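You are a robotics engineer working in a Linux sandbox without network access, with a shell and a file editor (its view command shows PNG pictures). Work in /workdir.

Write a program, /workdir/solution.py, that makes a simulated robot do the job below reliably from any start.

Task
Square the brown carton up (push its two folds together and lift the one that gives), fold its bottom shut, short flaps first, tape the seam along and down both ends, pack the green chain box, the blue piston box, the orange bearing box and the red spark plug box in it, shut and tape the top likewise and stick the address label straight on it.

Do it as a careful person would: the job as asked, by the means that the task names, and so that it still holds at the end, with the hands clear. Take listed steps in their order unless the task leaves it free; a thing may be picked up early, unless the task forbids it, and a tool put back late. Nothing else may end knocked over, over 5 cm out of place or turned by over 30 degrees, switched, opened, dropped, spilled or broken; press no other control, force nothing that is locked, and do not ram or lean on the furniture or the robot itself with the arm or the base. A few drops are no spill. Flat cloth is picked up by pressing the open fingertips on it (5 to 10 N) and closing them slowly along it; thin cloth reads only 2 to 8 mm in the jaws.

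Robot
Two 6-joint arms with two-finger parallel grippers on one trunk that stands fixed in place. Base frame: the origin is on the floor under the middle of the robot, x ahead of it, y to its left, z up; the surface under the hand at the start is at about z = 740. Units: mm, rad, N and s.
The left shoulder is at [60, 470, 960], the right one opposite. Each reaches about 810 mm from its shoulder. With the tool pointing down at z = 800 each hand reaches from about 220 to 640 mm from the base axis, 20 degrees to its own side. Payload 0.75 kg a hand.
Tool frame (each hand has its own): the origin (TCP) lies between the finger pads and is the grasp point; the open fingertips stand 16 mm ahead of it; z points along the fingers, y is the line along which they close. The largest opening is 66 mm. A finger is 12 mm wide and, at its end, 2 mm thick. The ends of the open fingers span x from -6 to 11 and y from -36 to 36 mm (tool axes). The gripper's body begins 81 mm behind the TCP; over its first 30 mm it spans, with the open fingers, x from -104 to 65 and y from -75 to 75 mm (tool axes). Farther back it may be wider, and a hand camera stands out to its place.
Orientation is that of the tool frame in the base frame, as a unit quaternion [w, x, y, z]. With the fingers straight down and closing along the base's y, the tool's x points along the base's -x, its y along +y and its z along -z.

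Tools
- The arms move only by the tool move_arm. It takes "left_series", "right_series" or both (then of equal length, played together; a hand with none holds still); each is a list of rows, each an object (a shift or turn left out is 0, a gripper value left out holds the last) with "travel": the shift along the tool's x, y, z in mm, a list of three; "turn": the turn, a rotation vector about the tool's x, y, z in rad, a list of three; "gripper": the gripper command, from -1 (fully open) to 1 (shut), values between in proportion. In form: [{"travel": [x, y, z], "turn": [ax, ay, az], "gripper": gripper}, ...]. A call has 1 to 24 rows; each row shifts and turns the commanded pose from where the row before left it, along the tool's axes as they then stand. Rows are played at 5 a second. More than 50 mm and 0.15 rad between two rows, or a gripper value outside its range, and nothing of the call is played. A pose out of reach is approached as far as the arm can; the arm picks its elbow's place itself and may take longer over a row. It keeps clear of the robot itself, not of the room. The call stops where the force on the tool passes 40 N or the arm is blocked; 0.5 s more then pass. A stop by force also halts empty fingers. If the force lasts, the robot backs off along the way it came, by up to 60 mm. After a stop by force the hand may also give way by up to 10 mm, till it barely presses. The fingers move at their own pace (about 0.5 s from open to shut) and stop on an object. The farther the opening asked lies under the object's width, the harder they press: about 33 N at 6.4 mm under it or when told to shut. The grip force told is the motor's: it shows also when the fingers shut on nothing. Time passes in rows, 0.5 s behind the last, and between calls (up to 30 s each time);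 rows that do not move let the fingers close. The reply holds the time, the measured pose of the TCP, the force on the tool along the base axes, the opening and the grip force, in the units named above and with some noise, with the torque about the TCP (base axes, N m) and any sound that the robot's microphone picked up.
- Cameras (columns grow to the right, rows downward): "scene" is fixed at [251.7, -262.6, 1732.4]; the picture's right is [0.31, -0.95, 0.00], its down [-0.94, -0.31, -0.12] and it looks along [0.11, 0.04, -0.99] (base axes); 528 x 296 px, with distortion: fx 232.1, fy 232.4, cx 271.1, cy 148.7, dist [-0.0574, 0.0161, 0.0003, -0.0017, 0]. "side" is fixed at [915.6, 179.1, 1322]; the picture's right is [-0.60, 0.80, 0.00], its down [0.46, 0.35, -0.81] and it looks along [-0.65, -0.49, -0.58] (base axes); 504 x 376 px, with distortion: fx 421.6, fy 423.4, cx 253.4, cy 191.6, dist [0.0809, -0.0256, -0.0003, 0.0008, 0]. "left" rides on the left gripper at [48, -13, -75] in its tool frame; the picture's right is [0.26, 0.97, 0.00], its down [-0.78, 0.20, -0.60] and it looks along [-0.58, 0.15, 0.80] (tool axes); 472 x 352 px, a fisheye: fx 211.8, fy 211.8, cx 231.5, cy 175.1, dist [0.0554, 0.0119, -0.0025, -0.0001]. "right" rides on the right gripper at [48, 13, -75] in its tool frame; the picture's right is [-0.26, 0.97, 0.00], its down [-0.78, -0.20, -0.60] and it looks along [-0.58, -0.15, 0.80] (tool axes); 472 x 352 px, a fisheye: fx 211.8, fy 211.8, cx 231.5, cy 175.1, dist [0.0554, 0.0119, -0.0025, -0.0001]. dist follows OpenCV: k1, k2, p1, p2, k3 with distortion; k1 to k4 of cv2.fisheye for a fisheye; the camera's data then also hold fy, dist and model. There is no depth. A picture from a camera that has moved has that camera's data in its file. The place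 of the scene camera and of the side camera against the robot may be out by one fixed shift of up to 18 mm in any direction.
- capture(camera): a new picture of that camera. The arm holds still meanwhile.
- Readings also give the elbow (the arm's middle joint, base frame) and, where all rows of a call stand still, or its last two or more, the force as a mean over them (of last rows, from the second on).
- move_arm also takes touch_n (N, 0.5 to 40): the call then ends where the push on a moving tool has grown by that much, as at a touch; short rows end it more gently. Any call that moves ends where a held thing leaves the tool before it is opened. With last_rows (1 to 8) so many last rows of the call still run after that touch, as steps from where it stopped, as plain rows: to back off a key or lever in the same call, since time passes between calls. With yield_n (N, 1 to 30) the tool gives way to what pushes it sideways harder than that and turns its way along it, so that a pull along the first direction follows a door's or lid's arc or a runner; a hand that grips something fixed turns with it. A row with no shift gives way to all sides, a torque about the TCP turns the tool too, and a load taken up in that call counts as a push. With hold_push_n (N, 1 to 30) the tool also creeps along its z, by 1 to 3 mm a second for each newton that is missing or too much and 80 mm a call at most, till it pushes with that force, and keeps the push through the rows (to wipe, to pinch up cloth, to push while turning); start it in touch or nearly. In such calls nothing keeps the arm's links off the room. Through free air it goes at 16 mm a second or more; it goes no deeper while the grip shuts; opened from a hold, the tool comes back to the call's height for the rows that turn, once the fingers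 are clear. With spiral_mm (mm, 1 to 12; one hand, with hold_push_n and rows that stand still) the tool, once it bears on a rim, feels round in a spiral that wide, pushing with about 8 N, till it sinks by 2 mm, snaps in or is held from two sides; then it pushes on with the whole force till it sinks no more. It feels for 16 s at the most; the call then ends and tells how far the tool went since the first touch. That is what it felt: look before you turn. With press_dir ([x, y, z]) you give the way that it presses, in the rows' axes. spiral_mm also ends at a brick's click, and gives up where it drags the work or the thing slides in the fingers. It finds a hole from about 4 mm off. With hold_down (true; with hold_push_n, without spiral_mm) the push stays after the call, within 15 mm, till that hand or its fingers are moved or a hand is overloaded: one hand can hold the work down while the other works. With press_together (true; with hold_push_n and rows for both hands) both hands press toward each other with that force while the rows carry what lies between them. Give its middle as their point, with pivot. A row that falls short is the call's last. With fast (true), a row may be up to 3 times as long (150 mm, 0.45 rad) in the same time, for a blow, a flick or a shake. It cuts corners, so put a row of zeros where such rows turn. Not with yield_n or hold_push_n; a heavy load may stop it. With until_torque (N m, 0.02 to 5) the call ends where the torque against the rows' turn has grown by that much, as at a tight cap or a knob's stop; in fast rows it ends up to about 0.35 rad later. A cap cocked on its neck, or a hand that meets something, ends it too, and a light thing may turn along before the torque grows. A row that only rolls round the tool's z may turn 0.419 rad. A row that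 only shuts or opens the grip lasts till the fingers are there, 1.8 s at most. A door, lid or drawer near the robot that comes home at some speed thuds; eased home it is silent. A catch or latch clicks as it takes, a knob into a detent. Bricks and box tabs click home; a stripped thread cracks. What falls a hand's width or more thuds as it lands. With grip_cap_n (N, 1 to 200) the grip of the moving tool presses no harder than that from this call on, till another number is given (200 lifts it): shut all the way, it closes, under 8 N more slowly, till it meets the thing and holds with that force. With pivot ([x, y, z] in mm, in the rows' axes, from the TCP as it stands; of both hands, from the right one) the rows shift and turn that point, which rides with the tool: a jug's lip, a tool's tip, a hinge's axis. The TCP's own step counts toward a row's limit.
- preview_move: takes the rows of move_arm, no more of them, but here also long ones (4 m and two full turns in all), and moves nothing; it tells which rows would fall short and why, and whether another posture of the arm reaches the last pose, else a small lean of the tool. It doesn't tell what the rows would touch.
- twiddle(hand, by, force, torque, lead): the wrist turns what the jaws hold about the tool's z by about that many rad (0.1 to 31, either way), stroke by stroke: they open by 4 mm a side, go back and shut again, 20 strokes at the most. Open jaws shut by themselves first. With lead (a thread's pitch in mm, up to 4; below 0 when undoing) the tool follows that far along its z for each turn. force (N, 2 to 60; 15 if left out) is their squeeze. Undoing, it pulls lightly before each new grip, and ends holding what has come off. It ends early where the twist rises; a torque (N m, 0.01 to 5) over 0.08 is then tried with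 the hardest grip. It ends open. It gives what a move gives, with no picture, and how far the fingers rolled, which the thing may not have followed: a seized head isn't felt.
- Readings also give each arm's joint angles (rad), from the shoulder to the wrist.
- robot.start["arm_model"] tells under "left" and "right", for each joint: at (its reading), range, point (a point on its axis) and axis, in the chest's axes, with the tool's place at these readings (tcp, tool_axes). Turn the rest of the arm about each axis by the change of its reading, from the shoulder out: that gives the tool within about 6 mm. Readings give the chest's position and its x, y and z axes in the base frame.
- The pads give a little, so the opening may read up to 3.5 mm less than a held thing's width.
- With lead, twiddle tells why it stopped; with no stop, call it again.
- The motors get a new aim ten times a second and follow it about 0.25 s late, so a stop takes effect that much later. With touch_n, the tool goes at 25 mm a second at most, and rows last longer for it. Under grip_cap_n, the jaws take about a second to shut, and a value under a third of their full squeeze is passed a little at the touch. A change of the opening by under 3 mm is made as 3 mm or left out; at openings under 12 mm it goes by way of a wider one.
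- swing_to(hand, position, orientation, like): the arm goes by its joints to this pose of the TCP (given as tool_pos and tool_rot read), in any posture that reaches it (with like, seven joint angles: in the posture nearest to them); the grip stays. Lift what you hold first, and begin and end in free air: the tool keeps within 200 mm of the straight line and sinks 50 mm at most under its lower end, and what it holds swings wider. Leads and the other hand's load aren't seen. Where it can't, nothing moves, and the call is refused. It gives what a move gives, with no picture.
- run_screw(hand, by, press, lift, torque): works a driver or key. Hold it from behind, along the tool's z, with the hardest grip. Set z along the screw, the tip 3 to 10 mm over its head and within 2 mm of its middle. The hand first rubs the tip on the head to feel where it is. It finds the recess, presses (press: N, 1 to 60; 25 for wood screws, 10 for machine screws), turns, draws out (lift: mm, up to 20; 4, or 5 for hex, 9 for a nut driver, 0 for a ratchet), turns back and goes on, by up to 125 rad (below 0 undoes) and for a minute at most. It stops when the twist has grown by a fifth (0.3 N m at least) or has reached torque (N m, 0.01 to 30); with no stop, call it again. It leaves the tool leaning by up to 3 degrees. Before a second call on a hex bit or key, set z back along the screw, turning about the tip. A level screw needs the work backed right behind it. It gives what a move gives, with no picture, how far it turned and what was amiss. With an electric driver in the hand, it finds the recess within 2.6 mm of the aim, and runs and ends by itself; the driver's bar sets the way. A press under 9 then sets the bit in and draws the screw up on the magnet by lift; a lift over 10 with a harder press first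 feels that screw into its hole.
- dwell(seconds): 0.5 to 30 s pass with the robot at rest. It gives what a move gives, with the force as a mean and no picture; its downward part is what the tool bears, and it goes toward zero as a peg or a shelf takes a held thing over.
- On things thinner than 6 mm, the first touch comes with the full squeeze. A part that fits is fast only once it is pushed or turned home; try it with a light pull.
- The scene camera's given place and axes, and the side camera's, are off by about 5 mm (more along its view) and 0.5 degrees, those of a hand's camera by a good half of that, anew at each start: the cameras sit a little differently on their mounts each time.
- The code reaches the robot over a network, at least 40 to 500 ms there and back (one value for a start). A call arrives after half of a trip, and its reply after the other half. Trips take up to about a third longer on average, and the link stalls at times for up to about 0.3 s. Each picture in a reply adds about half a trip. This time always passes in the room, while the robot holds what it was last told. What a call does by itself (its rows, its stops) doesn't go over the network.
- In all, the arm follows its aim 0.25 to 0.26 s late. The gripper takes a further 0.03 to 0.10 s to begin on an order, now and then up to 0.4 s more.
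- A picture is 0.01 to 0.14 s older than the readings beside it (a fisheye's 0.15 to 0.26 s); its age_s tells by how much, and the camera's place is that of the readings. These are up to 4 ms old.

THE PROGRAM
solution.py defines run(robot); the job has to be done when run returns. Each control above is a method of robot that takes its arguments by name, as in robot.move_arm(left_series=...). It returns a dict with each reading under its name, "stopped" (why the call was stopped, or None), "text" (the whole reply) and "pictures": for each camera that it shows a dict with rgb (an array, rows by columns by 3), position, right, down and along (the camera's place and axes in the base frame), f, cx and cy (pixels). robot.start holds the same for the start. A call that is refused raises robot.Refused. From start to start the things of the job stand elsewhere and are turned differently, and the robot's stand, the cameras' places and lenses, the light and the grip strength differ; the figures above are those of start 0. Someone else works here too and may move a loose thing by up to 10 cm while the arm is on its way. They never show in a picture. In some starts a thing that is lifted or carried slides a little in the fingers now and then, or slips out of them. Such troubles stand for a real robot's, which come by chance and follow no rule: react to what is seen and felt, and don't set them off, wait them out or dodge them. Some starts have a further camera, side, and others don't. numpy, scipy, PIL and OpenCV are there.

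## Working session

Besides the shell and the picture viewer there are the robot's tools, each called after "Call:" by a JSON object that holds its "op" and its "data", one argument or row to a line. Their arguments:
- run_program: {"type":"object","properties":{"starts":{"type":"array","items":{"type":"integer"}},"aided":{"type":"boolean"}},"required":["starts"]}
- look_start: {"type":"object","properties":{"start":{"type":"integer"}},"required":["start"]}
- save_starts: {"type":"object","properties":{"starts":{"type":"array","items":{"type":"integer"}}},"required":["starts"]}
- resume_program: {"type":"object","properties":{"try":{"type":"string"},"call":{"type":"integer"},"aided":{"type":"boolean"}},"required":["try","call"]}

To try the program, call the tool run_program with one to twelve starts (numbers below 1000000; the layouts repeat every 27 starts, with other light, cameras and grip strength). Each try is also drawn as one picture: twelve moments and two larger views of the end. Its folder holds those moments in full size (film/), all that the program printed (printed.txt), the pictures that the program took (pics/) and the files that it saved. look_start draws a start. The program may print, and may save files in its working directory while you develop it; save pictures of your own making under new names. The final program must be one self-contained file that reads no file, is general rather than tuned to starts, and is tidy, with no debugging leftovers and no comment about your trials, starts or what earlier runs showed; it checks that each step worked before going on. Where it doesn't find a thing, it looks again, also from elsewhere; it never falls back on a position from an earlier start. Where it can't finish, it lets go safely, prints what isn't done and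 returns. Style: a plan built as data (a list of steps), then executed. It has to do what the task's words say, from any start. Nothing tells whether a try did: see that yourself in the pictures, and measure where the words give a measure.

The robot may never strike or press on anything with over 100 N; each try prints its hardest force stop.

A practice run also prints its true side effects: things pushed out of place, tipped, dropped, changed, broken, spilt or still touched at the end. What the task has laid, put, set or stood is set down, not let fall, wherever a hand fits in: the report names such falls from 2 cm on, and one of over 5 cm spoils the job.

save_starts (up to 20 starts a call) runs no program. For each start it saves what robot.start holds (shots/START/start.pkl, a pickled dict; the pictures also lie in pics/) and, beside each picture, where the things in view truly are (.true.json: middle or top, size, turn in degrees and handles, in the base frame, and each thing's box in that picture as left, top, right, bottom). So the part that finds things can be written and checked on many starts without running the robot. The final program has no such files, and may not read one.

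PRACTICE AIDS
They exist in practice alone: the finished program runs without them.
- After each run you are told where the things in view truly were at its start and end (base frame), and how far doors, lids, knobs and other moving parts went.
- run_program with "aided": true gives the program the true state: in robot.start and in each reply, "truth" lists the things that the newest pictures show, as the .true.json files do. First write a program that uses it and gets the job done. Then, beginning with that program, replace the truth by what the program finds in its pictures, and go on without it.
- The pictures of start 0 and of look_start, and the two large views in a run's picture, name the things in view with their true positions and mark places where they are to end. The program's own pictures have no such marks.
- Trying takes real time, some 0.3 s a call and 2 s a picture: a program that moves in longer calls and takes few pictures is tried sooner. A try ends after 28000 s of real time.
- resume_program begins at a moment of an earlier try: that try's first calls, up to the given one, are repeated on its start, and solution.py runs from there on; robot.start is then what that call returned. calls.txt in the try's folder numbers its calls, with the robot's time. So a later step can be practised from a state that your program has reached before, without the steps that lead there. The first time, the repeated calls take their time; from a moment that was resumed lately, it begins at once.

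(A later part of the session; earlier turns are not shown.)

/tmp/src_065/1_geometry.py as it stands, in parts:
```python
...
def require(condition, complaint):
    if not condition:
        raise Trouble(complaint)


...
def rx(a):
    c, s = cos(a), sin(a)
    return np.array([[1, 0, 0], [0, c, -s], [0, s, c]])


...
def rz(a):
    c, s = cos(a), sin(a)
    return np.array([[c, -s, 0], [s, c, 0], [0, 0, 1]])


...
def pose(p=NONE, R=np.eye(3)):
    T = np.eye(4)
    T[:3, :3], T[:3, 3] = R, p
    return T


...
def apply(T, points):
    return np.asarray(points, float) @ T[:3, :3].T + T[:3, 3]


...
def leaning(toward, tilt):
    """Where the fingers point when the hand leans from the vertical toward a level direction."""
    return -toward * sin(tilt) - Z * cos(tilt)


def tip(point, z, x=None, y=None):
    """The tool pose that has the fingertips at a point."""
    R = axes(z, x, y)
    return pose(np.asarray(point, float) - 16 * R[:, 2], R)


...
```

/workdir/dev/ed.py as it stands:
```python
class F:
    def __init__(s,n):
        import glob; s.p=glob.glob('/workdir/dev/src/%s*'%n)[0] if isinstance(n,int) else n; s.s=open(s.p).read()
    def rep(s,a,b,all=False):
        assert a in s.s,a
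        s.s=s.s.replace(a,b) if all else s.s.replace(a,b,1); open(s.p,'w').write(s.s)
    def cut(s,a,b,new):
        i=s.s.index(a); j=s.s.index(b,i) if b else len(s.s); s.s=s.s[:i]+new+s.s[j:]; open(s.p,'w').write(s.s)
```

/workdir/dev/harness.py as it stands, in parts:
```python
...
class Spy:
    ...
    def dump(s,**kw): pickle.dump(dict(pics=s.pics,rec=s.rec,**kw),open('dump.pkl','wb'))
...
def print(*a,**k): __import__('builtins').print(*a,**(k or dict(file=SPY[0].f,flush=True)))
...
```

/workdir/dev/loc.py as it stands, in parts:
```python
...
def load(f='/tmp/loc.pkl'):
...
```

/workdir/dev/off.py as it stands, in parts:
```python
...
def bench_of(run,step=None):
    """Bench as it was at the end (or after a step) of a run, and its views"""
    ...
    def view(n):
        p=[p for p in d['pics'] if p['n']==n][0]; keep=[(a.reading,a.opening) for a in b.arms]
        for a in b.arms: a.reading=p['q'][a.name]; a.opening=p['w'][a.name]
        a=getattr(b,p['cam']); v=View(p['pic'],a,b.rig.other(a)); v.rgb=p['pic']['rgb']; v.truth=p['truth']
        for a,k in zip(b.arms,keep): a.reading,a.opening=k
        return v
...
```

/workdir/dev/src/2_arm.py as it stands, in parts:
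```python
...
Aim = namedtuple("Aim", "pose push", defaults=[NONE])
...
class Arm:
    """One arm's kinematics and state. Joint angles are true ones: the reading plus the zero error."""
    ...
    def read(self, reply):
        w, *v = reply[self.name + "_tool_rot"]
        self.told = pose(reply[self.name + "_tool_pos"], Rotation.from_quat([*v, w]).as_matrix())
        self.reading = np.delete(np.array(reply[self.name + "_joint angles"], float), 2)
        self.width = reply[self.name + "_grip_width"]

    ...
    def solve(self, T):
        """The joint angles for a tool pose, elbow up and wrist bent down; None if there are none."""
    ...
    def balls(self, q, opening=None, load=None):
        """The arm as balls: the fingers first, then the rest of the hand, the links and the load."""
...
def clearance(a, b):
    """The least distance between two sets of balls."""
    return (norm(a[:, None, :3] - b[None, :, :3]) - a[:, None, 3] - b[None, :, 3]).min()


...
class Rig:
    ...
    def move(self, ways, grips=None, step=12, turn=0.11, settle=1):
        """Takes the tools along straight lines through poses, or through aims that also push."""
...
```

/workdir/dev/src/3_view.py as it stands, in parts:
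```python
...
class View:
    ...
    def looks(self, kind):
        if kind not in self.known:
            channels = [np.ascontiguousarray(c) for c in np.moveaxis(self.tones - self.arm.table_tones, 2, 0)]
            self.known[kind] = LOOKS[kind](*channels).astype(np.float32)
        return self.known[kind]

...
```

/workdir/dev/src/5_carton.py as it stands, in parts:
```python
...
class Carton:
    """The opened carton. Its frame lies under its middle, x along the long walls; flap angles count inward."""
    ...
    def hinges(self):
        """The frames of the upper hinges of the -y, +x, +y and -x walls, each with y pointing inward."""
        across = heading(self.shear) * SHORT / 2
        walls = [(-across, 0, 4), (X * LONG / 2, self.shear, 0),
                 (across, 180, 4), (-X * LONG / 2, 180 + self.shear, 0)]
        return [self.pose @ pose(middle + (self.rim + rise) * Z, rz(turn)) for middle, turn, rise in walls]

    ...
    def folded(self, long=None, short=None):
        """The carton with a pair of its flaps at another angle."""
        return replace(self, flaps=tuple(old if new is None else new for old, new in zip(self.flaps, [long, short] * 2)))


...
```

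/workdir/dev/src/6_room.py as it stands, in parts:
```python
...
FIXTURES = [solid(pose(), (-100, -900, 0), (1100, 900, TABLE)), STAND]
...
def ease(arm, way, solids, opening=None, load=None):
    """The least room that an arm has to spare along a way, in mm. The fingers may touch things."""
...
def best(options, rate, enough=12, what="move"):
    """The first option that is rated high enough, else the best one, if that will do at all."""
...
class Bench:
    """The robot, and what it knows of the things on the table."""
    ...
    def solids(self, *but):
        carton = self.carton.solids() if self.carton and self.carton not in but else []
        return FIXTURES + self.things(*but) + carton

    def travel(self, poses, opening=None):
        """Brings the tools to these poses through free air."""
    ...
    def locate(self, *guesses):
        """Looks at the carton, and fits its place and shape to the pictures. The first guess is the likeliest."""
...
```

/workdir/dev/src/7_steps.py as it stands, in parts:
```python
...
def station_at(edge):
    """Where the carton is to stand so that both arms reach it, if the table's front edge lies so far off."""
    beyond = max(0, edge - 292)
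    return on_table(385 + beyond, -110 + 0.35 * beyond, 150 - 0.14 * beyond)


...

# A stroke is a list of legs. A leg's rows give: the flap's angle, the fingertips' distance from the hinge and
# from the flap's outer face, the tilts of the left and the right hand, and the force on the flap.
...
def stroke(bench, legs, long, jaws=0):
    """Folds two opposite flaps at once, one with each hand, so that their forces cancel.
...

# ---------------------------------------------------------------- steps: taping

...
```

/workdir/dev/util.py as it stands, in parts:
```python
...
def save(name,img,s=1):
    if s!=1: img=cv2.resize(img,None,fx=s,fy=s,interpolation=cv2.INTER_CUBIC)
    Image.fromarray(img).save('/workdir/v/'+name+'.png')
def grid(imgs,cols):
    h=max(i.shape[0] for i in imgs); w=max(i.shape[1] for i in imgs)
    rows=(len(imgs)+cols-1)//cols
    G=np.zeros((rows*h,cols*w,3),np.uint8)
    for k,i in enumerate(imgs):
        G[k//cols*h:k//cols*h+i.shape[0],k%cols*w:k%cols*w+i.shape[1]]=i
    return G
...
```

```bash
cd /workdir; cat > /tmp/a.py <<'EOF'
import pickle,numpy as np,util,cv2
ims=[]
for run,ns in (('071_start72',(453,459,482)),('071_start66',(697,727,740))):
    P=pickle.load(open('/workdir/runs/%s/dump.pkl'%run,'rb'))['pics']
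    ims+=[p['pic']['rgb'] for p in P if p['n'] in ns]
util.save('a',util.grid(ims,3),0.8)
EOF
dev/py /tmp/a.py; sed -n 28,112p dev/src/3_view.py
```

```text
# What a pixel looks like, from the logs of its red and blue shares and its brightness against the table's.
LOOKS = {
    "foreign": lambda r, b, v: ramp(np.hypot(r, b), 0.05, 0.25),
    "green": lambda r, b, v: ramp(r, -0.24, -0.4) * ramp(b, 0.33, 0.24),
    "blue": lambda r, b, v: ramp(r, -0.26, -0.4) * ramp(b, 0.34, 0.46),
    "orange": lambda r, b, v: ramp(b, -0.04, -0.2),
    "red": lambda r, b, v: ramp(r, 0.1, 0.6) * ramp(b, -0.05, 0.08),
    "white": lambda r, b, v: ramp(np.hypot(r + 0.21, b - 0.3), 0.2, 0.1) * ramp(v, -0.2, 0.4),
    "grey": lambda r, b, v: ramp(np.hypot(r + 0.23, b - 0.35), 0.22, 0.12) * ramp(v, 0.15, -0.15),
    "ink": lambda r, b, v: ramp(cv2.morphologyEx(v, cv2.MORPH_BLACKHAT, disc(5)), 0.08, 0.5)
    * ramp(cv2.dilate(np.hypot(r, b), disc(4)), 0.3, 0.18),
    "crack": lambda r, b, v: ramp(cv2.morphologyEx(v, cv2.MORPH_BLACKHAT, disc(4)), 0, 0.5),
    "shade": lambda r, b, v: 3 * np.dstack([r, b, v]),
}


FAINT = 0.1  # the step, per pixel, of an edge that counts half


class View:
    """A picture from a hand's fisheye camera. Its pose follows the arm's calibration."""

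    def __init__(self, picture, arm, other):
        self.arm, self.reading = arm, arm.reading
        self.focal = np.array([picture["f"], picture["fy"]])
        self.centre = np.array([picture["cx"], picture["cy"]])
        self.lens = np.array(picture["dist"])
        logs = np.log(cv2.GaussianBlur(np.asarray(picture["rgb"], np.float32), (0, 0), 0.7) + 8)
        self.tones = np.dstack([logs[..., 0] - logs[..., 1], logs[..., 2] - logs[..., 1], logs.mean(2)])
        self.hiding = np.vstack([other.balls(other.reading + other.zero), moved(arm.at, arm.load.balls)])
        self.known = {}
        self.update()

    def update(self):
        """Works out the camera's pose, and which pixels show the room rather than the robot."""
        self.pose = self.arm.forward(self.reading + self.arm.zero) @ self.arm.mount
        self.eye = self.pose[:3, 3]
        free = np.pad(~self.arm.blind[3:-3, 3:-3], 3).astype(np.uint8)
        for ball in self.hiding:
            radius = (ball[3] + 6) / norm(ball[:3] - self.eye) * self.focal[0]
            cv2.circle(free, tuple(int(c) for c in self.project(ball[:3]).clip(-999, 999)), int(radius), 0, -1)
        self.free = free * np.uint8(255)

    def looks(self, kind):
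            channels = [np.ascontiguousarray(c) for c in np.moveaxis(self.tones - self.arm.table_tones, 2, 0)]
            self.known[kind] = LOOKS[kind](*channels).astype(np.float32)
        return self.known[kind]

    def ridges(self, kind, blur):
        """How much more edge there is at each pixel than round it: the xx, xy and yy parts of that tensor."""
        if (kind, blur) not in self.known:
            image, free = self.looks(kind), np.dstack([self.free == 255] * 3).astype(np.float32)
            x, y = (np.atleast_3d(cv2.Sobel(image, -1, *order)) / 8 for order in ((1, 0), (0, 1)))
            tensor = np.dstack([(x * x).sum(2), 2 * (x * y).sum(2), (y * y).sum(2)])
            tensor *= free / (tensor[..., :1] + tensor[..., 2:] + FAINT ** 2)
            near, wide = (cv2.GaussianBlur(tensor, (0, 0), s) / (cv2.GaussianBlur(free, (0, 0), s) + 1e-3)
                          for s in (blur, 3 * blur + 1))
            self.known[kind, blur] = (near - wide) * free
        return self.known[kind, blur]

    def shows(self, pixels):
        return sample(self.free, pixels) == 255

    def project(self, points):
        Q = (points - self.eye) @ self.pose[:3, :3]
        r = np.hypot(Q[..., 0], Q[..., 1]) + 1e-9
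        angle = np.minimum(np.arctan2(r, Q[..., 2]), 1.9)
        return Q[..., :2] * (angle * self.stretch(angle) / r)[..., None] * self.focal + self.centre

    def stretch(self, angle):
        k, a = self.lens, angle * angle
        return 1 + a * (k[0] + a * (k[1] + a * (k[2] + a * k[3])))

    def rays(self, pixels):
        """The directions of pixels, in the camera's frame."""
        m = (pixels - self.centre) / self.focal
        angle = r = norm(m) + 1e-9
        for _ in range(12):
            angle = r / self.stretch(angle)
        return np.concatenate([m * (np.sin(angle) / r)[..., None], np.cos(angle)[..., None]], -1)
```

View /workdir/v/a.png

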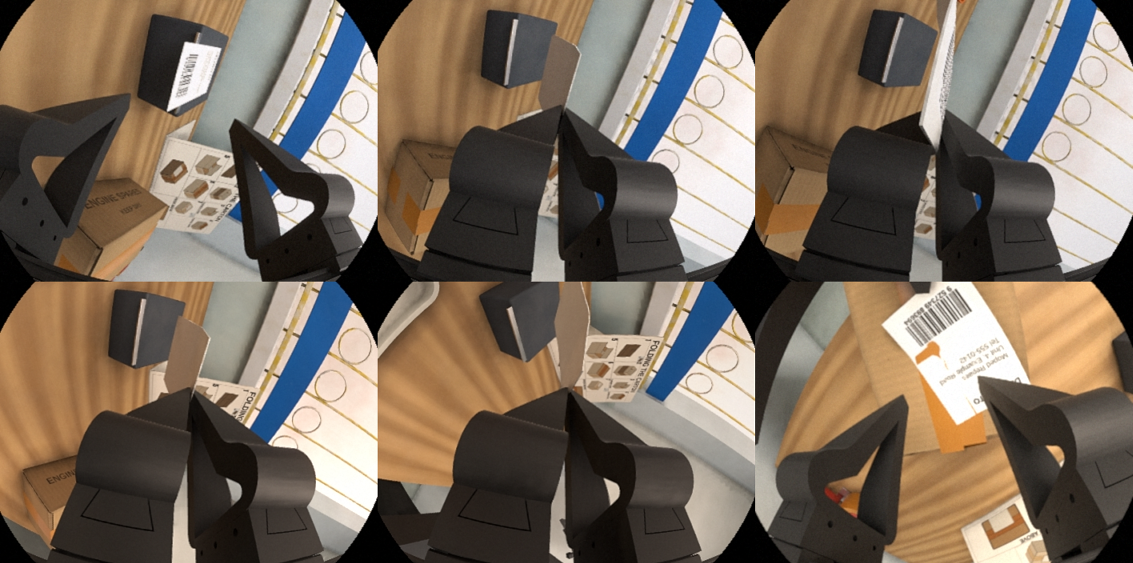

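```bash
cd /workdir; sed -n '/== spread the bottom/,/== set the carton/p' runs/071_start61/log.txt | grep -v "^Could" | cut -c1-150 | head -27; echo; sed -n '/== stand it/,/Could not find/p' runs/071_start56/log.txt | cut -c1-200 | head -22; sed -n 188,197p dev/src/7_steps.py
```

```text
== spread the bottom long flaps (6 min)
#89 202s L [ 420  -92 1017] e[ 3 -2  5] w0.0 f2 R [ 372 -136 1013] e[-1  2  1] w0.0 f6
#90 207s L [459 -18 923] e[-4 -6 -2] p[ 1  1 -7] w0.0 f13 R [ 327 -212  927] e[0 3 2] p[-1 -1 -7] w0.0 f9
#91 209s L [ 430  -75 1010] e[ 3 -2 -2] w0.0 f7 R [ 364 -156 1013] e[ 1 -1  1] w0.0 f11
#92 212s L [ 347  -57 1090] e[ 3 -2 -5] w66.0 f11 R [ 331 -161 1095] e[-1 -2  0] w65.7 f4
   locate [ 391. -114.] y149 shear 85 flaps [-36  -2 -38   0] k0.222 2.1s err [2. 3.] 0.3 sh-0 fl[ 1 -1 -1  0]
   T#95 pic33 BB:-37 BW:94 FB:-37 FT:1 LB:-1 LT:-1 LW:85 RB:0 RW:85 | carton [347, -175, 861] y-31.0 t90 | inside [384, -114, 906] y-31.0 tNone
   -> resume at 96
== fold the bottom short flaps (6 min)
#97 222s L [ 302  -58 1013] e[ 3 -1 -5] w28.1 f18 R [ 483 -169 1014] e[-2  3  1] w27.7 f12
#98 223s L [ 299  -58 1010] e[ 3 -1 -5] w28.1 f13 R [ 483 -170 1014] e[-2  2  2] w27.7 f8
#99 227s L [ 357 -102  930] e[ 1 -2  1] p[ 1  0 -4] w27.7 f14 R [ 431 -133  929] e[ 6 -5  2] p[-1  0 -4] w28.1 f9
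#100 229s L [ 305  -62 1011] e[ 3 -1 -4] w28.1 f18 R [ 478 -165 1012] e[-1  2  0] w27.7 f14
#101 233s L [ 295  -55 1005] e[ 2 -1 -3] w0.0 f11 R [ 491 -174 1005] e[ 1  0 -4] w0.0 f13
#102 238s L [325 -73 862] e[ 9 -3  0] p[-7  5 -2] w0.0 f24 R [ 464 -150  866] e[-3  7  4] p[ 7 -5 -2] w0.0 f22
#103 242s L [ 338  -86 1009] e[ 4 -2 -3] w0.0 f22 R [ 446 -142 1008] e[-2  2 -3] w0.0 f11
#104 244s L [ 367  -42 1088] e[ 1 -2 -7] w66.0 f17 R [ 313 -181 1081] e[ 1 -4 -2] w66.0 f9
   locate [ 397. -111.] y146 shear 88 flaps [-35  82 -36  90] k0.255 1.6s err [4. 3.] -0.8 sh1 fl[ 2 -2  0  2]
   T#107 pic36 BB:-36 BW:92 FB:-36 FT:0 LB:83 LT:-1 LW:87 RB:88 RW:87 | carton [351, -172, 861] y-33.0 t90 | inside [391, -112, 906] y-33.0 tNone
   -> resume at 108
== fold the bottom long flaps (7 min)
#109 253s L [ 425  -22 1031] e[ 2 -1  0] w0.0 f6 R [ 308 -233  991] e[-2  1  1] w0.0 f7
#110 259s L [468   3 997] e[1 0 0] w0.0 f3 R [ 308 -237  987] e[-2 -1  0] w0.0 f7
#111 261s L [485  14 986] e[ 1 -1  0] w0.0 f3 R [ 307 -237  987] e[-2 -1  1] w0.0 f6
#112 267s L [ 400 -104  904] e[ -9  -7 -11] p[ 0  0 -9] w0.0 f9 R [ 380 -126  905] e[ -4  -2 -10] p[ 0  0 -9] w0.0 f4
#113 269s L [ 457  -32 1009] e[ 4 -1 -3] w0.0 f4 R [ 341 -190 1012] e[0 1 0] w0.0 f7
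#114 272s L [ 349  -53 1097] e[ 4 -1  2] w66.0 f24 R [ 334 -159 1095] e[ 0 -3  0] w66.0 f5

== stand it on its top flaps (6 min)
#73 208s L [ 320  328 1027] e[ 0 -1  3] w66.1 f10 R [ 286 -152  884] e[1 0 1] w66.1 f8
#74 209s L [ 320  329 1027] e[ 0 -1  3] w66.1 f8 R [ 287 -151  885] e[1 0 2] w66.1 f6
#75 213s R [ 352 -164  888] e[-3  0 -2] w66.1 f8
#76 215s R [ 354 -165  891] e[-1 -1  1] w3.6 f1
#77 218s R [ 376 -169  986] e[-4  0 -3] w2.3 f8
#78 222s R [ 417 -262  964] e[2 0 3] w2.3 f9
#79 224s R [ 422 -260  963] e[ 6  2 21] w2.3 f26
#80 226s R [ 421 -260  963] e[0 0 0] w40.3 f2 right hand out of reach, approached as far as the arm can: row 1 (row 1: the arm can't take that pose from this posture; short by 0.0 mm and 0.07 rad)
!! TROUBLE Trouble('a move ended early (out of reach)') ['stand_up:bench.grip({arm: 40})', 'grip:self.play({}, grips, settle=2, **options)', 'play:self.send({arm: track[first:first + 25] for arm, t', 
   T#81 pic28 BB:0 BT:1 BW:139 FB:0 LB:0 LW:40 RB:0 RT:0 RW:40 | carton [330, -149, 861] y-90.0 t90 | inside [402, -149, 906] y-90.0 tNone
Could not stand it on its top flaps: a move ended early (out of reach).
#83 228s L [ 318  331 1026] e[-1  1  0] w66.1 f5 R [ 417 -262  941] e[ -4  -2 -22] w40.3 f6
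#84 230s L [ 318  331 1026] e[-1  1  0] w66.1 f5 R [ 417 -262  939] e[ -4  -2 -24] w60.5 f7
#85 232s R [ 415 -265 1023] e[ -6  -5 -30] w60.5 f6
#86 237s L [ 320  330 1026] e[-1  0  2] w66.1 f2 R [ 314 -333  999] e[ -6  -3 -25] w66.1 f7
#87 240s L [303 -22 960] e[2 1 0] w66.1 f12 R [ 280 -176  941] e[ -5  -2 -19] w66.1 f5
   locate [ 591. -306.] y-127 shear 39 flaps [0 0 0 0] k0.027 0.8s err [ 140. -102.] -36.7 sh-1 fl[0 0 0 0]
#90 245s L [ 288    8 1023] e[ 3  1 -4] w66.1 f14 R [ 256 -204  998] e[ -7  -3 -29] w66.1 f7
   locate [601.   4.] y-93 shear 39 flaps [0 0 0 0] k0.043 0.6s err [151. 208.] -3.1 sh-1 fl[0 0 0 0]
#93 249s L [302 -23 962] e[1 1 2] w66.1 f13 R [ 280 -174  940] e[ -5  -1 -20] w66.1 f5
   locate [582.  23.] y-81 shear 39 flaps [0 0 0 0] k0.027 0.7s err [131. 227.] 9.2 sh-1 fl[0 0 0 0]
def hooking(flat, shear=39):
    """The right hand's way under the upper bottom flap of the lying carton, and on up with it."""
    def hand(y, z, slope):
        T = pose((140 * cos(shear) + 5, y, z), axes(Y * cos(slope) - Z * sin(slope), x=X))
        return flat @ T
    top = 140 * sin(shear) + 2
    hook = [hand(-126, top + 50, 50), hand(-126, top + 13, 50), hand(-96, top + 14, 50)]
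    return hook, [hand(-76, top + 42, 50), hand(-55, top + 72, 50)], [hand(-30, 262, 50), hand(-10, 272, 90)]
```

```bash
cd /workdir; grep -A1 -E "^!! " runs/071_start61/log.txt | grep "T#" | cut -c1-170; grep -B6 -E "^!! " runs/071_start61/log.txt | grep " p\[" | cut -c1-150; for s in 58 64 66 72; do grep -A8 "== fold the bottom long" runs/071_start$s/log.txt | grep -E " p\[|locate" | head -2| cut -c1-150; done; sed -n 23,64p dev/src/2_arm.py; cat > /tmp/a.py <<'EOF'
from off import *
d=util.dump('/workdir/runs/071_start56')
A=Arm('right',d['start'])
for r in d['rec']:
    if r[0]=='right' and 78<=r[-1]<=83: print(r[-1],r[1].round(3).tolist(),r[2].round(3).tolist())
EOF
dev/py /tmp/a.py
```

```text
   T#120 pic41 BB:26 BT:1 BW:92 FB:-1 FT:0 LB:83 LT:-1 LW:87 RB:88 | carton [388, -123, 861] y-44.0 t90 | inside [438, -71, 906] y-44.0 tNone
   T#167 pic56 BB:4 BW:92 FB:-28 FT:0 LB:90 LT:-1 LW:87 RB:90 RW:87 | carton [378, -168, 861] y-21.0 t90 | inside [404, -101, 906] y-21.0 tNone
   T#214 pic71 BB:4 BW:92 FB:-31 FT:0 LB:90 LT:-1 LW:87 RB:93 RW:87 | carton [379, -159, 861] y-26.0 t90 | inside [410, -95, 906] y-26.0 tNone
   T#261 pic86 BB:4 BW:92 FB:-33 FT:0 LB:94 LT:-1 LW:87 RB:94 RW:87 | carton [376, -173, 861] y-24.0 t90 | inside [405, -107, 906] y-24.0 tNone
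#112 267s L [ 400 -104  904] e[ -9  -7 -11] p[ 0  0 -9] w0.0 f9 R [ 380 -126  905] e[ -4  -2 -10] p[ 0  0 -9] w0.0 f4
#162 382s L [400 -97 905] e[ -1   0 -10] p[ 0  0 -9] w0.0 f9 R [ 375 -129  905] e[ -3  -3 -10] p[ 0  0 -9] w0.0 f4
#209 489s L [409 -87 906] e[-1 -1 -8] p[ 0  0 -9] w0.0 f8 R [ 384 -120  905] e[ -4  -5 -10] p[ 0  0 -9] w0.0 f5
#256 598s L [402 -94 905] e[ -1   0 -10] p[ 0  0 -9] w0.0 f9 R [ 377 -126  904] e[ -4  -2 -10] p[ 0  0 -9] w0.0 f4
#170 392s L [404 -96 919] e[5 1 4] p[ 0  0 -9] w0.0 f16 R [ 377 -127  916] e[ 3 -3  1] p[ 0  0 -9] w0.0 f15
   locate [ 388. -109.] y143 shear 88 flaps [47 83 47 89] k0.191 1.2s err [-0.  1.] 0.7 sh0 fl[ 1 -6  1  0]
#118 281s L [ 413 -100  915] e[4 2 0] p[ 0  0 -9] w0.0 f12 R [ 387 -130  918] e[ 1 -1  3] p[ 0  0 -9] w0.0 f17
   locate [ 402. -109.] y141 shear 90 flaps [46 80 47 88] k0.175 1.4s err [5. 1.] 0.4 sh1 fl[ 0 -7  1  0]
#119 316s L [ 398 -102  914] e[-2 -2 -1] p[ 0  0 -9] w0.0 f12 R [ 378 -130  912] e[ 1 -3 -3] p[ 0  0 -9] w0.0 f9
   locate [ 392. -110.] y145 shear 88 flaps [47 83 47 90] k0.184 1.5s err [ 3. -4.] -0.5 sh-1 fl[ 1 -5  2  2]
#126 294s L [411 -97 915] e[6 2 0] p[ 0  0 -9] w0.0 f14 R [ 385 -130  916] e[ 3 -3  1] p[ 0  0 -9] w0.0 f14
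   locate [ 399. -104.] y143 shear 88 flaps [ 47  88  47 100] k0.198 1.4s err [0. 1.] 0.1 sh-1 fl[ 1  0  1 12]
class Arm:
    """One arm's kinematics and state. Joint angles are true ones: the reading plus the zero error."""

    def __init__(self, name, start):
        self.name = name
        self.side = 1 if name == "right" else -1
        self.shoulder = np.array([60, -470 * self.side, 960.0])
        self.zero = np.zeros(6)
        self.load = Load()
        self.softness, self.lessons = np.array([0.35, 0.7]), [(0.01, 0, 0.0035), (0, 0.01, 0.007)]
        self.read(start)
        self.opening = self.width
        self.mount = inverse(self.told) @ camera_pose(start["pictures"][name])
        self.blind = np.zeros(np.shape(start["pictures"][name]["rgb"])[:2], bool)
        self.table_tones = NONE
        self.emptied = False  # whether what it held has left the fingers
        self.restart()

    def read(self, reply):
        w, *v = reply[self.name + "_tool_rot"]
        self.told = pose(reply[self.name + "_tool_pos"], Rotation.from_quat([*v, w]).as_matrix())
        self.reading = np.delete(np.array(reply[self.name + "_joint angles"], float), 2)
        self.width = reply[self.name + "_grip_width"]

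    def restart(self):
        """Takes the measured pose as the commanded one, as the robot does after a stop."""
        self.command, self.order, self.aim = self.told, self.reading, self.reading + self.zero
        self.sense, self.push = np.zeros(6), NONE

    @property
    def goal(self):
        return self.forward(self.aim)

    @property
    def at(self):
        return self.forward(self.reading + self.zero)

    @property
    def miss(self):
        """By how much the tool is off its goal."""
        return self.at[:3, 3] - self.goal[:3, 3]

78 [0.524, 0.205, 1.596, 0.018, 1.319, -1.064] [0.522, 0.199, 1.583, 0.024, 1.323, -1.066]
79 [0.524, 0.221, 1.64, 0.018, 1.26, -1.064] [0.52, 0.182, 1.611, 0.023, 1.264, -1.066]
80 [0.522, 0.182, 1.611, 0.024, 1.269, -1.066] [0.522, 0.182, 1.611, 0.024, 1.269, -1.066]
83 [0.522, 0.18, 1.61, 0.024, 1.269, -1.066] [0.522, 0.182, 1.686, 0.024, 1.187, -1.066]
```

```bash
cd /workdir; cat > /tmp/k.py <<'EOF'
from off import *
class R: start=util.load(0)
b=Bench(R); L,Rr=b.arms
J=28
def hand(arm,hinge,angle,reach,gap,tilt,swing,side,sense):
    flap=hinge@pose(R=rx(-angle)); toward=rz(swing)@-hinge[:3,1]
    T=tip(apply(flap,(0,-gap,reach)),leaning(toward,tilt),y=-sense*(rz(side)@-hinge[:3,1]))
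    return T@pose(sense*J/2*Y)
res=[]
ROWS=((-42,100,14),(-42,54,14),(0,54,3),(30,54,3),(55,54,3),(75,54,3),(90,54,3))
for edge,rim in ((200,168),(345,168),(200,100),(345,100)):
    c=Carton(station_at(edge),88,rim,(-40,88,-40,88)); H=c.hinges()[0::2]; opts=[]
    for arm,h in zip(b.arms,H):
        o=[]
        for tilt,swing,sense in product((25,35,45,55),(-40,-20,0,20,32,45),(1,-1)):
          for side in {0,swing}:
            way=[hand(arm,h,*r,tilt,swing,side,sense) for r in ROWS]
            e=min(ease(arm,way,FIXTURES,J),ease(arm,way[2:],replace(c,flaps=(0,88,0,88)).solids(),J))
            if e>6: o.append((e,tilt,swing,side,sense,[arm.balls(arm.solve(T),J) for T in way[3:]]))
        opts.append(o)
    r={(l[1:5],q[1:5]):(round(l[0]),round(q[0]),[round(clearance(x,y)) for x,y in zip(l[5],q[5])]) for l in opts[0] for q in opts[1]}
    res.append(r); print(edge,rim,len(opts[0]),len(opts[1]))
K=set.intersection(*map(set,res))
print(sorted({k[0] for k in K})); print(sorted({k[1] for k in K}))
sc=lambda k:min(min(r[k][0],r[k][1],min(r[k][2])) for r in res)
for k in sorted(K,key=sc)[::-1][:10]: print(k,sc(k),res[0][k],res[1][k])
EOF
dev/py /tmp/k.py
```

```text
200 168 2 16
345 168 0 16
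200 100 3 16
345 100 0 16
[]
[]
```

```bash
cd /workdir; cat > /tmp/k2.py <<'EOF'
exec(open('/tmp/k.py').read().split('for edge')[0])
for edge,rim in ((200,168),(345,168),(345,100)):
    c=Carton(station_at(edge),88,rim,(-40,88,-40,88)); h=c.hinges()[0]
    for tilt,swing,sense in product((35,45,55),(32,50),(1,-1)):
        print(edge,rim,tilt,swing,sense,[round(ease(L,hand(L,h,*r,tilt,swing,swing,sense),FIXTURES,J)) for r in ROWS])
EOF
dev/py /tmp/k2.py | awk 'NR<=24'
```

```text
200 168 35 32 1 [45, 50, 32, 25, 23, 24, 27]
200 168 35 32 -1 [45, 50, 32, 25, 23, 24, 27]
200 168 35 50 1 [65, 69, 48, 40, 37, 38, 40]
200 168 35 50 -1 [65, 69, 48, 40, 37, 38, 40]
200 168 45 32 1 [50, 48, 61, 54, 53, 54, 56]
200 168 45 32 -1 [72, 77, 61, 54, 53, 54, 56]
200 168 45 50 1 [90, 75, 82, 74, 72, 71, 66]
200 168 45 50 -1 [90, 75, 82, 74, 72, 71, 66]
200 168 55 32 1 [9, 1, 26, 33, 33, 28, 22]
200 168 55 32 -1 [96, 99, 87, 81, 79, 80, 80]
200 168 55 50 1 [45, 34, 48, 43, 37, 32, 28]
200 168 55 50 -1 [64, 49, 48, 43, 37, 32, 28]
345 168 35 32 1 [-99, -99, -99, -99, -99, -99, -99]
345 168 35 32 -1 [-99, -99, -99, -99, -99, -99, -99]
345 168 35 50 1 [13, 23, 12, 10, 12, 14, 17]
345 168 35 50 -1 [13, 23, 12, 10, 12, 14, 17]
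345 168 45 32 1 [8, 19, 13, 13, 15, 18, 21]
345 168 45 32 -1 [8, 19, 13, 13, 15, 18, 21]
345 168 45 50 1 [42, 52, 43, 42, 43, 46, 48]
345 168 45 50 -1 [42, 52, 43, 42, 43, 46, 48]
345 168 55 32 1 [21, 11, 26, 30, 28, 24, 19]
345 168 55 32 -1 [26, 37, 34, 35, 37, 39, 42]
345 168 55 50 1 [37, 28, 51, 58, 57, 52, 45]
345 168 55 50 -1 [68, 78, 71, 70, 72, 69, 66]
```

```bash
cd /workdir; python - <<'EOF'
s=open('/tmp/k.py').read()
s=s.replace("ease(arm,way[2:],replace(c,flaps=(0,88,0,88)).solids(),J))","ease(arm,way,replace(c,flaps=(88,88,88,88)).solids(),J))").replace("(25,35,45,55),(-40,-20,0,20,32,45)","(30,40,45,50,55),(-30,-15,0,15,32,45)").replace("print(sorted({k[0] for k in K})); print(sorted({k[1] for k in K}))","print(sorted({k[0][:2] for k in K})); print(sorted({k[1][:2] for k in K}))")
open('/tmp/k.py','w').write(s)
EOF
dev/py /tmp/k.py
```

```text
200 168 44 91
345 168 28 97
200 100 47 80
345 100 32 89
[(40, 32), (40, 45), (45, 32), (45, 45), (50, 32), (50, 45), (55, 32), (55, 45)]
[(30, -30), (30, -15), (30, 0), (30, 15), (30, 32), (30, 45), (40, -30), (40, 0), (40, 15), (40, 32), (40, 45), (45, -30), (45, 15), (45, 32), (45, 45), (50, -30), (50, 0), (50, 15), (50, 32), (50, 45), (55, -30), (55, 0), (55, 15), (55, 32), (55, 45)]
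((45, 45, 45, 1), (45, -30, 0, 1)) 17 (33, 39, [59, 29, 19, 17]) (33, 39, [59, 29, 19, 17])
((45, 45, 45, 1), (55, -30, 0, -1)) 17 (33, 25, [62, 31, 19, 17]) (33, 25, [62, 31, 19, 17])
((40, 45, 45, 1), (55, -30, 0, -1)) 17 (42, 25, [61, 30, 19, 17]) (20, 25, [61, 30, 19, 17])
((45, 45, 45, 1), (55, 45, 45, 1)) 16 (33, 17, [69, 36, 20, 16]) (33, 17, [69, 36, 20, 16])
((55, 32, 0, -1), (50, 45, 0, -1)) 16 (19, 21, [50, 20, 16, 17]) (19, 21, [50, 20, 16, 17])
((50, 45, 45, 1), (45, -30, 0, 1)) 15 (25, 39, [60, 29, 19, 16]) (25, 39, [60, 29, 19, 16])
((50, 45, 45, 1), (55, 45, 45, 1)) 15 (25, 17, [70, 38, 21, 16]) (25, 17, [70, 38, 21, 16])
((50, 45, 45, 1), (55, -30, 0, -1)) 15 (25, 25, [63, 31, 19, 16]) (25, 25, [63, 31, 19, 16])
((45, 45, 45, 1), (45, 45, 45, 1)) 15 (33, 33, [67, 34, 19, 15]) (33, 33, [67, 34, 19, 15])
((50, 45, 45, 1), (50, 45, 45, 1)) 15 (25, 25, [69, 37, 20, 16]) (25, 25, [69, 37, 20, 16])
```

```bash
cd /workdir; python - <<'EOF'
s=open('/tmp/k.py').read()
s=s.replace("J=28","J=34").replace("for side in {0,swing}","for side in {0,swing/2}").replace("ROWS=((-42,100,14),(-42,54,14),(0,54,3),(30,54,3),(55,54,3),(75,54,3),(90,54,3))","ROWS=((-42,100,17),(-42,50,17),(0,50,3),(30,50,3),(55,50,3),(75,48,3),(90,46,3))").replace("print(sorted({k[0][:2] for k in K})); print(sorted({k[1][:2] for k in K}))","").replace("[:10]","[:14]").replace(",res[1][k])",")")
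open('/tmp/k.py','w').write(s)
EOF
dev/py /tmp/k.py
```

```text
200 168 40 93
345 168 24 103
200 100 48 75
345 100 31 85
((55, 32, 0, -1), (50, 45, 0, -1)) 20 (22, 23, [47, 23, 20, 20])
((55, 32, 0, -1), (55, 45, 0, 1)) 19 (22, 21, [48, 22, 19, 19])
((55, 32, 0, -1), (45, 45, 0, -1)) 18 (22, 32, [45, 20, 18, 18])
((55, 32, 0, -1), (55, 32, 0, 1)) 18 (22, 28, [51, 24, 19, 18])
((50, 45, 0, -1), (50, 45, 0, -1)) 18 (23, 23, [42, 19, 18, 18])
((50, 32, 0, -1), (50, 45, 0, -1)) 17 (30, 23, [44, 20, 17, 18])
((55, 45, 0, 1), (50, 45, 0, -1)) 17 (21, 23, [42, 18, 17, 17])
((50, 45, 0, -1), (55, 32, 0, 1)) 17 (23, 28, [46, 20, 17, 17])
((50, 45, 0, -1), (55, 45, 0, 1)) 17 (23, 21, [42, 18, 17, 17])
((55, 32, 0, 1), (50, 45, 0, -1)) 17 (28, 23, [46, 20, 17, 17])
((45, 45, 0, -1), (50, 45, 0, -1)) 16 (32, 23, [39, 16, 16, 16])
((55, 32, 0, -1), (50, 45, 0, 1)) 16 (22, 28, [45, 19, 16, 16])
((50, 32, 0, -1), (55, 45, 0, 1)) 16 (30, 21, [45, 19, 16, 16])
((50, 45, 0, -1), (45, 45, 0, -1)) 16 (23, 32, [39, 16, 16, 16])
```

```bash
cd /workdir; cat > /tmp/e.py <<'EOF'
from ed import F
f=F(7)
f.cut('# A stroke is a list of legs.','# ---------------------------------------------------------------- steps: taping','''# A stroke folds the long or the short flaps. Shut fingers push with their edge; open jaws straddle the flap and
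# push with a pad, which does not slide on the card. The hands lean outward, swung by an angle each. The rows
# give the flap's angle, the fingertip's distance from the hinge and from the flap's outer face, the tilts of the
# left and the right hand, and the force on the flap.
Stroke = namedtuple("Stroke", "long jaws swings start fold leave")
SPREADING = Stroke(True, 0, (32, 0), (0, 100, -40, 42, 20, 0),
                   [(0, 50, -36, 40, 20, 0), (-20, 52, -18, 38, 20, -3), (-40, 52, -8, 32, 20, -5),
                    (-60, 52, -4, 30, 20, -7), (-78, 52, -2, 30, 20, -7)],
                   [(-60, 52, -4, 30, 20, 0), (-40, 52, -8, 32, 20, 0), (-20, 55, -22, 38, 20, 0),
                    (0, 100, -20, 42, 20, 0)])
CREASING = Stroke(False, 28, (0, -45), (0, 100, 22, 30, 27, 0),
                  [(0, 64, 22, 30, 27, 0), (0, 54, 6, 30, 27, 0), (15, 54, 3, 30, 27, 4), (35, 54, 3, 30, 27, 4),
                   (60, 54, 3, 30, 27, 4), (78, 54, 3, 30, 27, 4)],
                  [(45, 54, 8, 30, 27, 0), (15, 70, 10, 30, 27, 0), (0, 100, 14, 30, 27, 0)])
TUCKING = Stroke(False, 0, (0, -55), (0, 100, 14, 30, 27, 0),
                 [(25, 56, 14, 30, 36, 0), (50, 54, 6, 25, 32, 2), (75, 50, 4, 20, 19, 6), (100, 46, 2, 15, 6, 6),
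                  (120, 46, 2, 12, 0, 6), (140, 48, 2, 10, 0, 7), (165, 48, 2, 5, 0, 9)],
                 [(140, 48, 6, 10, 0, 0), (120, 46, 6, 12, 0, 0), (100, 46, 6, 15, 0, 0), (75, 50, 8, 20, 12, 0),
                  (20, 110, 0, 25, 20, 0)])
SHUTTING = Stroke(True, -34, (45, 45), (-37, 105, 15, 50, 50, 0),
                  [(-37, 52, 15, 50, 50, 0), (-35, 52, 3, 50, 50, 0), (-20, 52, 3, 50, 50, 2), (0, 52, 3, 50, 50, 3),
                   (25, 52, 3, 50, 50, 5), (50, 52, 3, 50, 50, 6), (70, 50, 3, 50, 50, 8), (90, 47, 2, 50, 50, 9)],
                  [(60, 50, 8, 50, 50, 0), (35, 54, 14, 50, 50, 0), (10, 100, 14, 50, 50, 0)])


def fold(bench, stroke):
    """Folds two opposite flaps at once, one with each hand, so that their forces cancel."""
    hinges = bench.carton.hinges()[0 if stroke.long else 1::2]

    def aim(i, angle, reach, gap, left_tilt, right_tilt, force):
        flap, inward = hinges[i] @ pose(R=rx(-angle)), hinges[i][:3, 1]
        facing = {"y": np.sign(stroke.jaws) * inward} if stroke.jaws else {"x": inward}
        fingers = (leaning(rz(stroke.swings[i]) @ -inward, (left_tilt, right_tilt)[i] + more)
                   for more in (0, 3, 6, 10, 15, 20))
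        poses = (tip(apply(flap, (0, -gap, reach)), z, **facing) @ pose(stroke.jaws / 2 * Y) for z in fingers)
        return Aim(best(poses, lambda T: ease(bench.arms[i], T, FIXTURES), 8, "fold the flaps"), force * flap[:3, 1])

    def ways(rows):
        return {arm: [aim(i, *row) for row in rows] for i, arm in enumerate(bench.arms)}
    bench.travel(ways([stroke.start]), abs(stroke.jaws))
    bench.move(ways(stroke.fold), step=11)
    bench.move(ways(stroke.leave), step=16, settle=0)


def spread_long_flaps(bench):
    carton = bench.carton
    if max(carton.long) > -26:
        fold(bench, SPREADING)
        bench.locate(carton.folded(long=-42), carton)
    require(max(bench.carton.long) < -20, "the long flaps did not stay open")


def fold_short_flaps(bench):
    carton = replace(bench.carton, shear=88)
    if min(carton.short) < 40:
        fold(bench, CREASING)
    fold(bench, TUCKING)
    bench.locate(carton.folded(short=89), carton)
    require(bench.carton.shear > 76, "the carton went out of square")
    require(min(bench.carton.short) > 76, "the short flaps did not stay down")


def fold_long_flaps(bench):
    carton = replace(bench.carton, shear=90)
    fold(bench, SHUTTING)
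    bench.locate(carton.folded(long=47), carton)
    require(min(bench.carton.long) > 30, "the long flaps did not fold over")


''')
EOF
dev/py /tmp/e.py; sed -n '/== pack the orange/,/== pack the blue/p' runs/071_start58/log.txt | grep -v "^Could" | cut -c1-175 | tail -34 | head -30; sed -n '/== pack the blue/,$p' runs/071_start58/log.txt | grep -E "find|w[1-5][0-9]\.|T#" | cut -c1-150 | head -12
```

```text
== pack the orange bearing box (17 min)
#291 676s L [450 202 845] e[ 0 -4 -1] w65.5 f12
   find green chain box True 1.21 [345. 137.] 166 err [ 1.5 -2.5] 1.1
   find blue piston box True 0.89 [469.  92.] 15 err [ 0.  -0.5] 1.3
   find orange bearing box True 1.30 [475. 177.] 40 err [-0. -1.] -0.7
#293 678s L [466 189 794] e[1 0 5] w65.5 f9
#294 680s L [477 177 751] e[2 0 4] w65.5 f10
#295 682s L [477 175 751] e[ 2 -2  4] w44.9 f7
#296 684s L [471 177 802] e[ 0 -4 -4] w44.9 f10
#297 688s L [389 -62 798] e[ 1 -2  1] w44.9 f13
#298 690s L [389 -62 753] e[ 1 -2  2] w44.9 f6
#299 691s L [389 -63 754] e[ 1 -3  2] w66.1 f2
#300 692s L [377 -41 811] e[ 2 -2 -6] w66.1 f17
#301 696s L [ 321  328 1026] e[ 1 -2  2] w66.1 f8 R [401 -55 850] e[1 0 0] w66.1 f15
   find orange bearing box True 1.34 [388. -58.] 31 err [-0.5  1.9] -0.2
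#303 698s R [401 -49 792] e[2 3 2] w66.1 f3
#304 700s R [401 -49 745] e[2 2 0] w66.1 f3
#305 701s R [400 -50 744] e[ 1  2 -1] w44.9 f6
#306 704s R [399 -49 799] e[0 0 0] w0.0 f3 stopped in row 6 (right hand): the held thing left the tool; the commanded pose is now the measured one
!! TROUBLE Trouble('a move ended early (stopped in row 6 (right hand): the held thing left the tool; the commanded pose is now the measured one)') ['pack:pick(bench, arm, box,
   T#307 pic87 BB:90 BT:-38 BW:92 FB:90 LB:89 LW:87 RB:89 RT:0 RW:87 | carton [322, -320, 792] y150.0 t90 | inside [357, -257, 748] y150.0 tNone | orange [387, -54, 763] y-63.
#309 706s R [399 -50 799] e[ 0 -1  1] w29.9 f11
#310 707s L [ 321  327 1025] e[1 0 0] w66.1 f1 R [400 -49 800] e[1 1 1] w29.9 f11
#311 708s L [ 321  327 1025] e[1 0 0] w66.1 f2 R [400 -50 801] e[1 0 2] w49.9 f13
#312 710s R [399 -51 884] e[ 0 -2 -6] w49.9 f5
#313 713s L [ 321  328 1024] e[ 1 -2  0] w66.1 f4 R [ 319 -330 1025] e[-1  0  1] w66.1 f8
#314 717s L [ 291 -141  990] e[-1  0 -1] w66.1 f18 R [ 268 -321 1012] e[-1 -2  1] w66.1 f5
   locate [ 356. -257.] y150 shear 92 flaps [-42  98 -36   2] k0.225 1.0s err [ 1. -1.] 0.4 sh-0 fl[-4 99  1  3]
== pack the orange bearing box (18 min)
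#317 720s R [ 283 -309  967] e[0 0 0] w66.1 f6
   find green chain box False 0.47  
   find blue piston box True 1.59 [469.  91.] 14 err [-0.5 -1. ] 0.4
#325 733s L [471  84 762] e[ 2 -7  4] w53.4 f13
#326 735s L [466  89 814] e[-1 -7 -3] w53.4 f13
#327 738s L [391 -41 808] e[ 3 -1  1] w53.4 f9
#328 740s L [399 -56 807] e[ 10 -15  45] w53.4 f32
   find blue piston box True 0.82 [406. -55.] 33 err [11.3 -5. ] 0.1
#335 752s R [413 -49 780] e[11  8 24] w41.8 f18
   T#336 pic95 BB:90 BT:-38 BW:92 FB:90 LB:89 LW:87 RB:89 RT:0 RW:87 | carton [322, -320, 792] y150.0 t90 | inside [357, -257, 748] y150.0 tNone | blu
#338 754s L [ 320  325 1024] e[ 0 -1  0] w66.1 f1 R [413 -49 782] e[0 0 2] w41.8 f10
   find blue piston box True 1.17 [396. -65.] 31 err [-1.2 -2.5] 1.2
   find blue piston box True 1.18 [398. -65.] 31 err [ 1.3 -2.5] 0.9
```

```bash
cd /workdir; cat > /tmp/a.py <<'EOF'
from off import *
b=bench_of('071_start58'); P=b.d['pics']
print([(p['n'],p['cam'][0]) for p in P if 300<p['n']<360])
v=b.view(318); ims=[v.rgb,(np.dstack([v.looks('orange')]*3)*255).astype(np.uint8)]
n=[p['n'] for p in P if 326<p['n']<336 and p['cam']=='right']; ims+=[b.view(n[0]).rgb]
util.save('a',util.grid(ims,3),0.8)
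EOF
dev/py /tmp/a.py; sed -n '/== pack the red/,/TROUBLE/p' runs/071_start64/log.txt | cut -c1-260; sed -n '/== take the tape gun for the bottom/,/== put the tape/p' runs/071_start66/log.txt | head -34 | cut -c1-110 | tail -22
```

```text
[(302, 'r'), (307, 's'), (308, 's'), (315, 'r'), (316, 'l'), (318, 'r'), (319, 's'), (322, 'l'), (332, 'r'), (336, 's'), (337, 's'), (343, 'r'), (344, 'l'), (346, 'r'), (348, 'r'), (350, 'r'), (354, 's'), (355, 's')]
== pack the red spark plug box (18 min)
#315 697s R [524  -6 826] e[-4  2 -2] w66.1 f12
   find red spark plug box True 1.10 [586.  43.] 41 err [10.  8.] 1.0
#317 699s R [561  24 782] e[-2  1 -1] w46.0 f19
!! TROUBLE Trouble('the right arm cannot follow its way') ['pack:relay(bench, box, bench.station[:3, 3] + 60 * Y, l', 'relay:pick(bench, taker, box, lambda: plan([option for o', 'pick:bench.move({arm: T}, step=9)', '_traced:_move(self,ways,*a,**k); spy=SPY[0]'
== pack the red spark plug box (18 min)
#327 714s R [ 280 -306  966] e[-2  1 -1] w66.1 f5
   inside red spark plug box 0.00
!! TROUBLE Trouble('there is no place for the red spark plug box') ['pack:relay(bench, box, bench.station[:3, 3] + 60 * Y, l', 'relay:taker = plan(options)[0]']
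== pack the red spark plug box (19 min)
#339 731s R [ 279 -305  966] e[-2  3  0] w66.1 f5
   inside red spark plug box 0.00
!! TROUBLE Trouble('there is no place for the red spark plug box') ['pack:relay(bench, box, bench.station[:3, 3] + 60 * Y, l', 'relay:taker = plan(options)[0]']
== pack the red spark plug box (19 min)
#351 748s R [ 279 -306  966] e[-3  2  0] w66.1 f4
   inside red spark plug box 0.00
!! TROUBLE Trouble('there is no place for the red spark plug box') ['pack:relay(bench, box, bench.station[:3, 3] + 60 * Y, l', 'relay:taker = plan(options)[0]']
#138 357s L [335 -71 919] e[ 0 -2  3] p[  0   0 -18] w48.5 f19
#139 362s R [ 481 -415 1098] e[-2 -4 -2] w21.8 f15
#140 368s R [ 496 -272 1191] e[-2 -4 -1] w21.8 f20
#141 372s R [ 560 -216 1119] e[-1 -3 -2] w21.8 f23
      steer x-128 z27 model 3 seen -2 k0.74 seam 1.0 0.0
#143 374s R [ 560 -219 1112] e[ 2 -1 -8] w21.8 f23
      steer x-127 z21 model 8 seen 4 k0.75 seam 1.0 0.0
#145 378s R [ 534 -201 1062] e[ 2 -3 -7] p[-5  3  1] w22.9 f21 heard: rip
#146 380s R [ 534 -201 1096] e[ 1 -2 -4] p[-5  3  2] w22.9 f16 heard: rip
#147 383s R [ 530 -197 1126] e[ 3 -2 -8] w21.8 f21 heard: rip
      steer x-97 z33 model 7 seen 0 k0.74 seam 1.0 0.0
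#149 385s R [ 526 -203 1109] e[ 1 -5 -5] p[ 0  0 -7] w21.8 f13
      steer x-99 z15 model 11 seen 4 k0.76 seam 1.0 0.0
#151 388s R [ 469 -158 1115] e[-4  2 -4] p[-2  1 -7] w21.8 f14 heard: rip, rip
      steer x-48 z15 model 10 seen 2 k0.77 seam 1.0 0.0
#153 392s R [ 428 -131 1117] e[-4  1 -3] p[-2  1 -7] w21.8 f12 heard: rip
      steer x-9 z15 model 10 seen 3 k0.75 seam 1.0 0.0
#155 395s R [ 395 -107 1117] e[-4  2 -4] p[-2  1 -7] w21.8 f13 heard: rip
      steer x31 z15 model 12 seen 4 k0.74 seam 1.0 0.0
#157 397s L [325 -62 941] e[ 2 -1 -2] w50.0 f14 heard: rip
#158 399s L [377  48 943] e[ 1 -1  0] w0.0 f13
#159 405s L [458 -62 973] e[-3 -1  2] w0.0 f22
```

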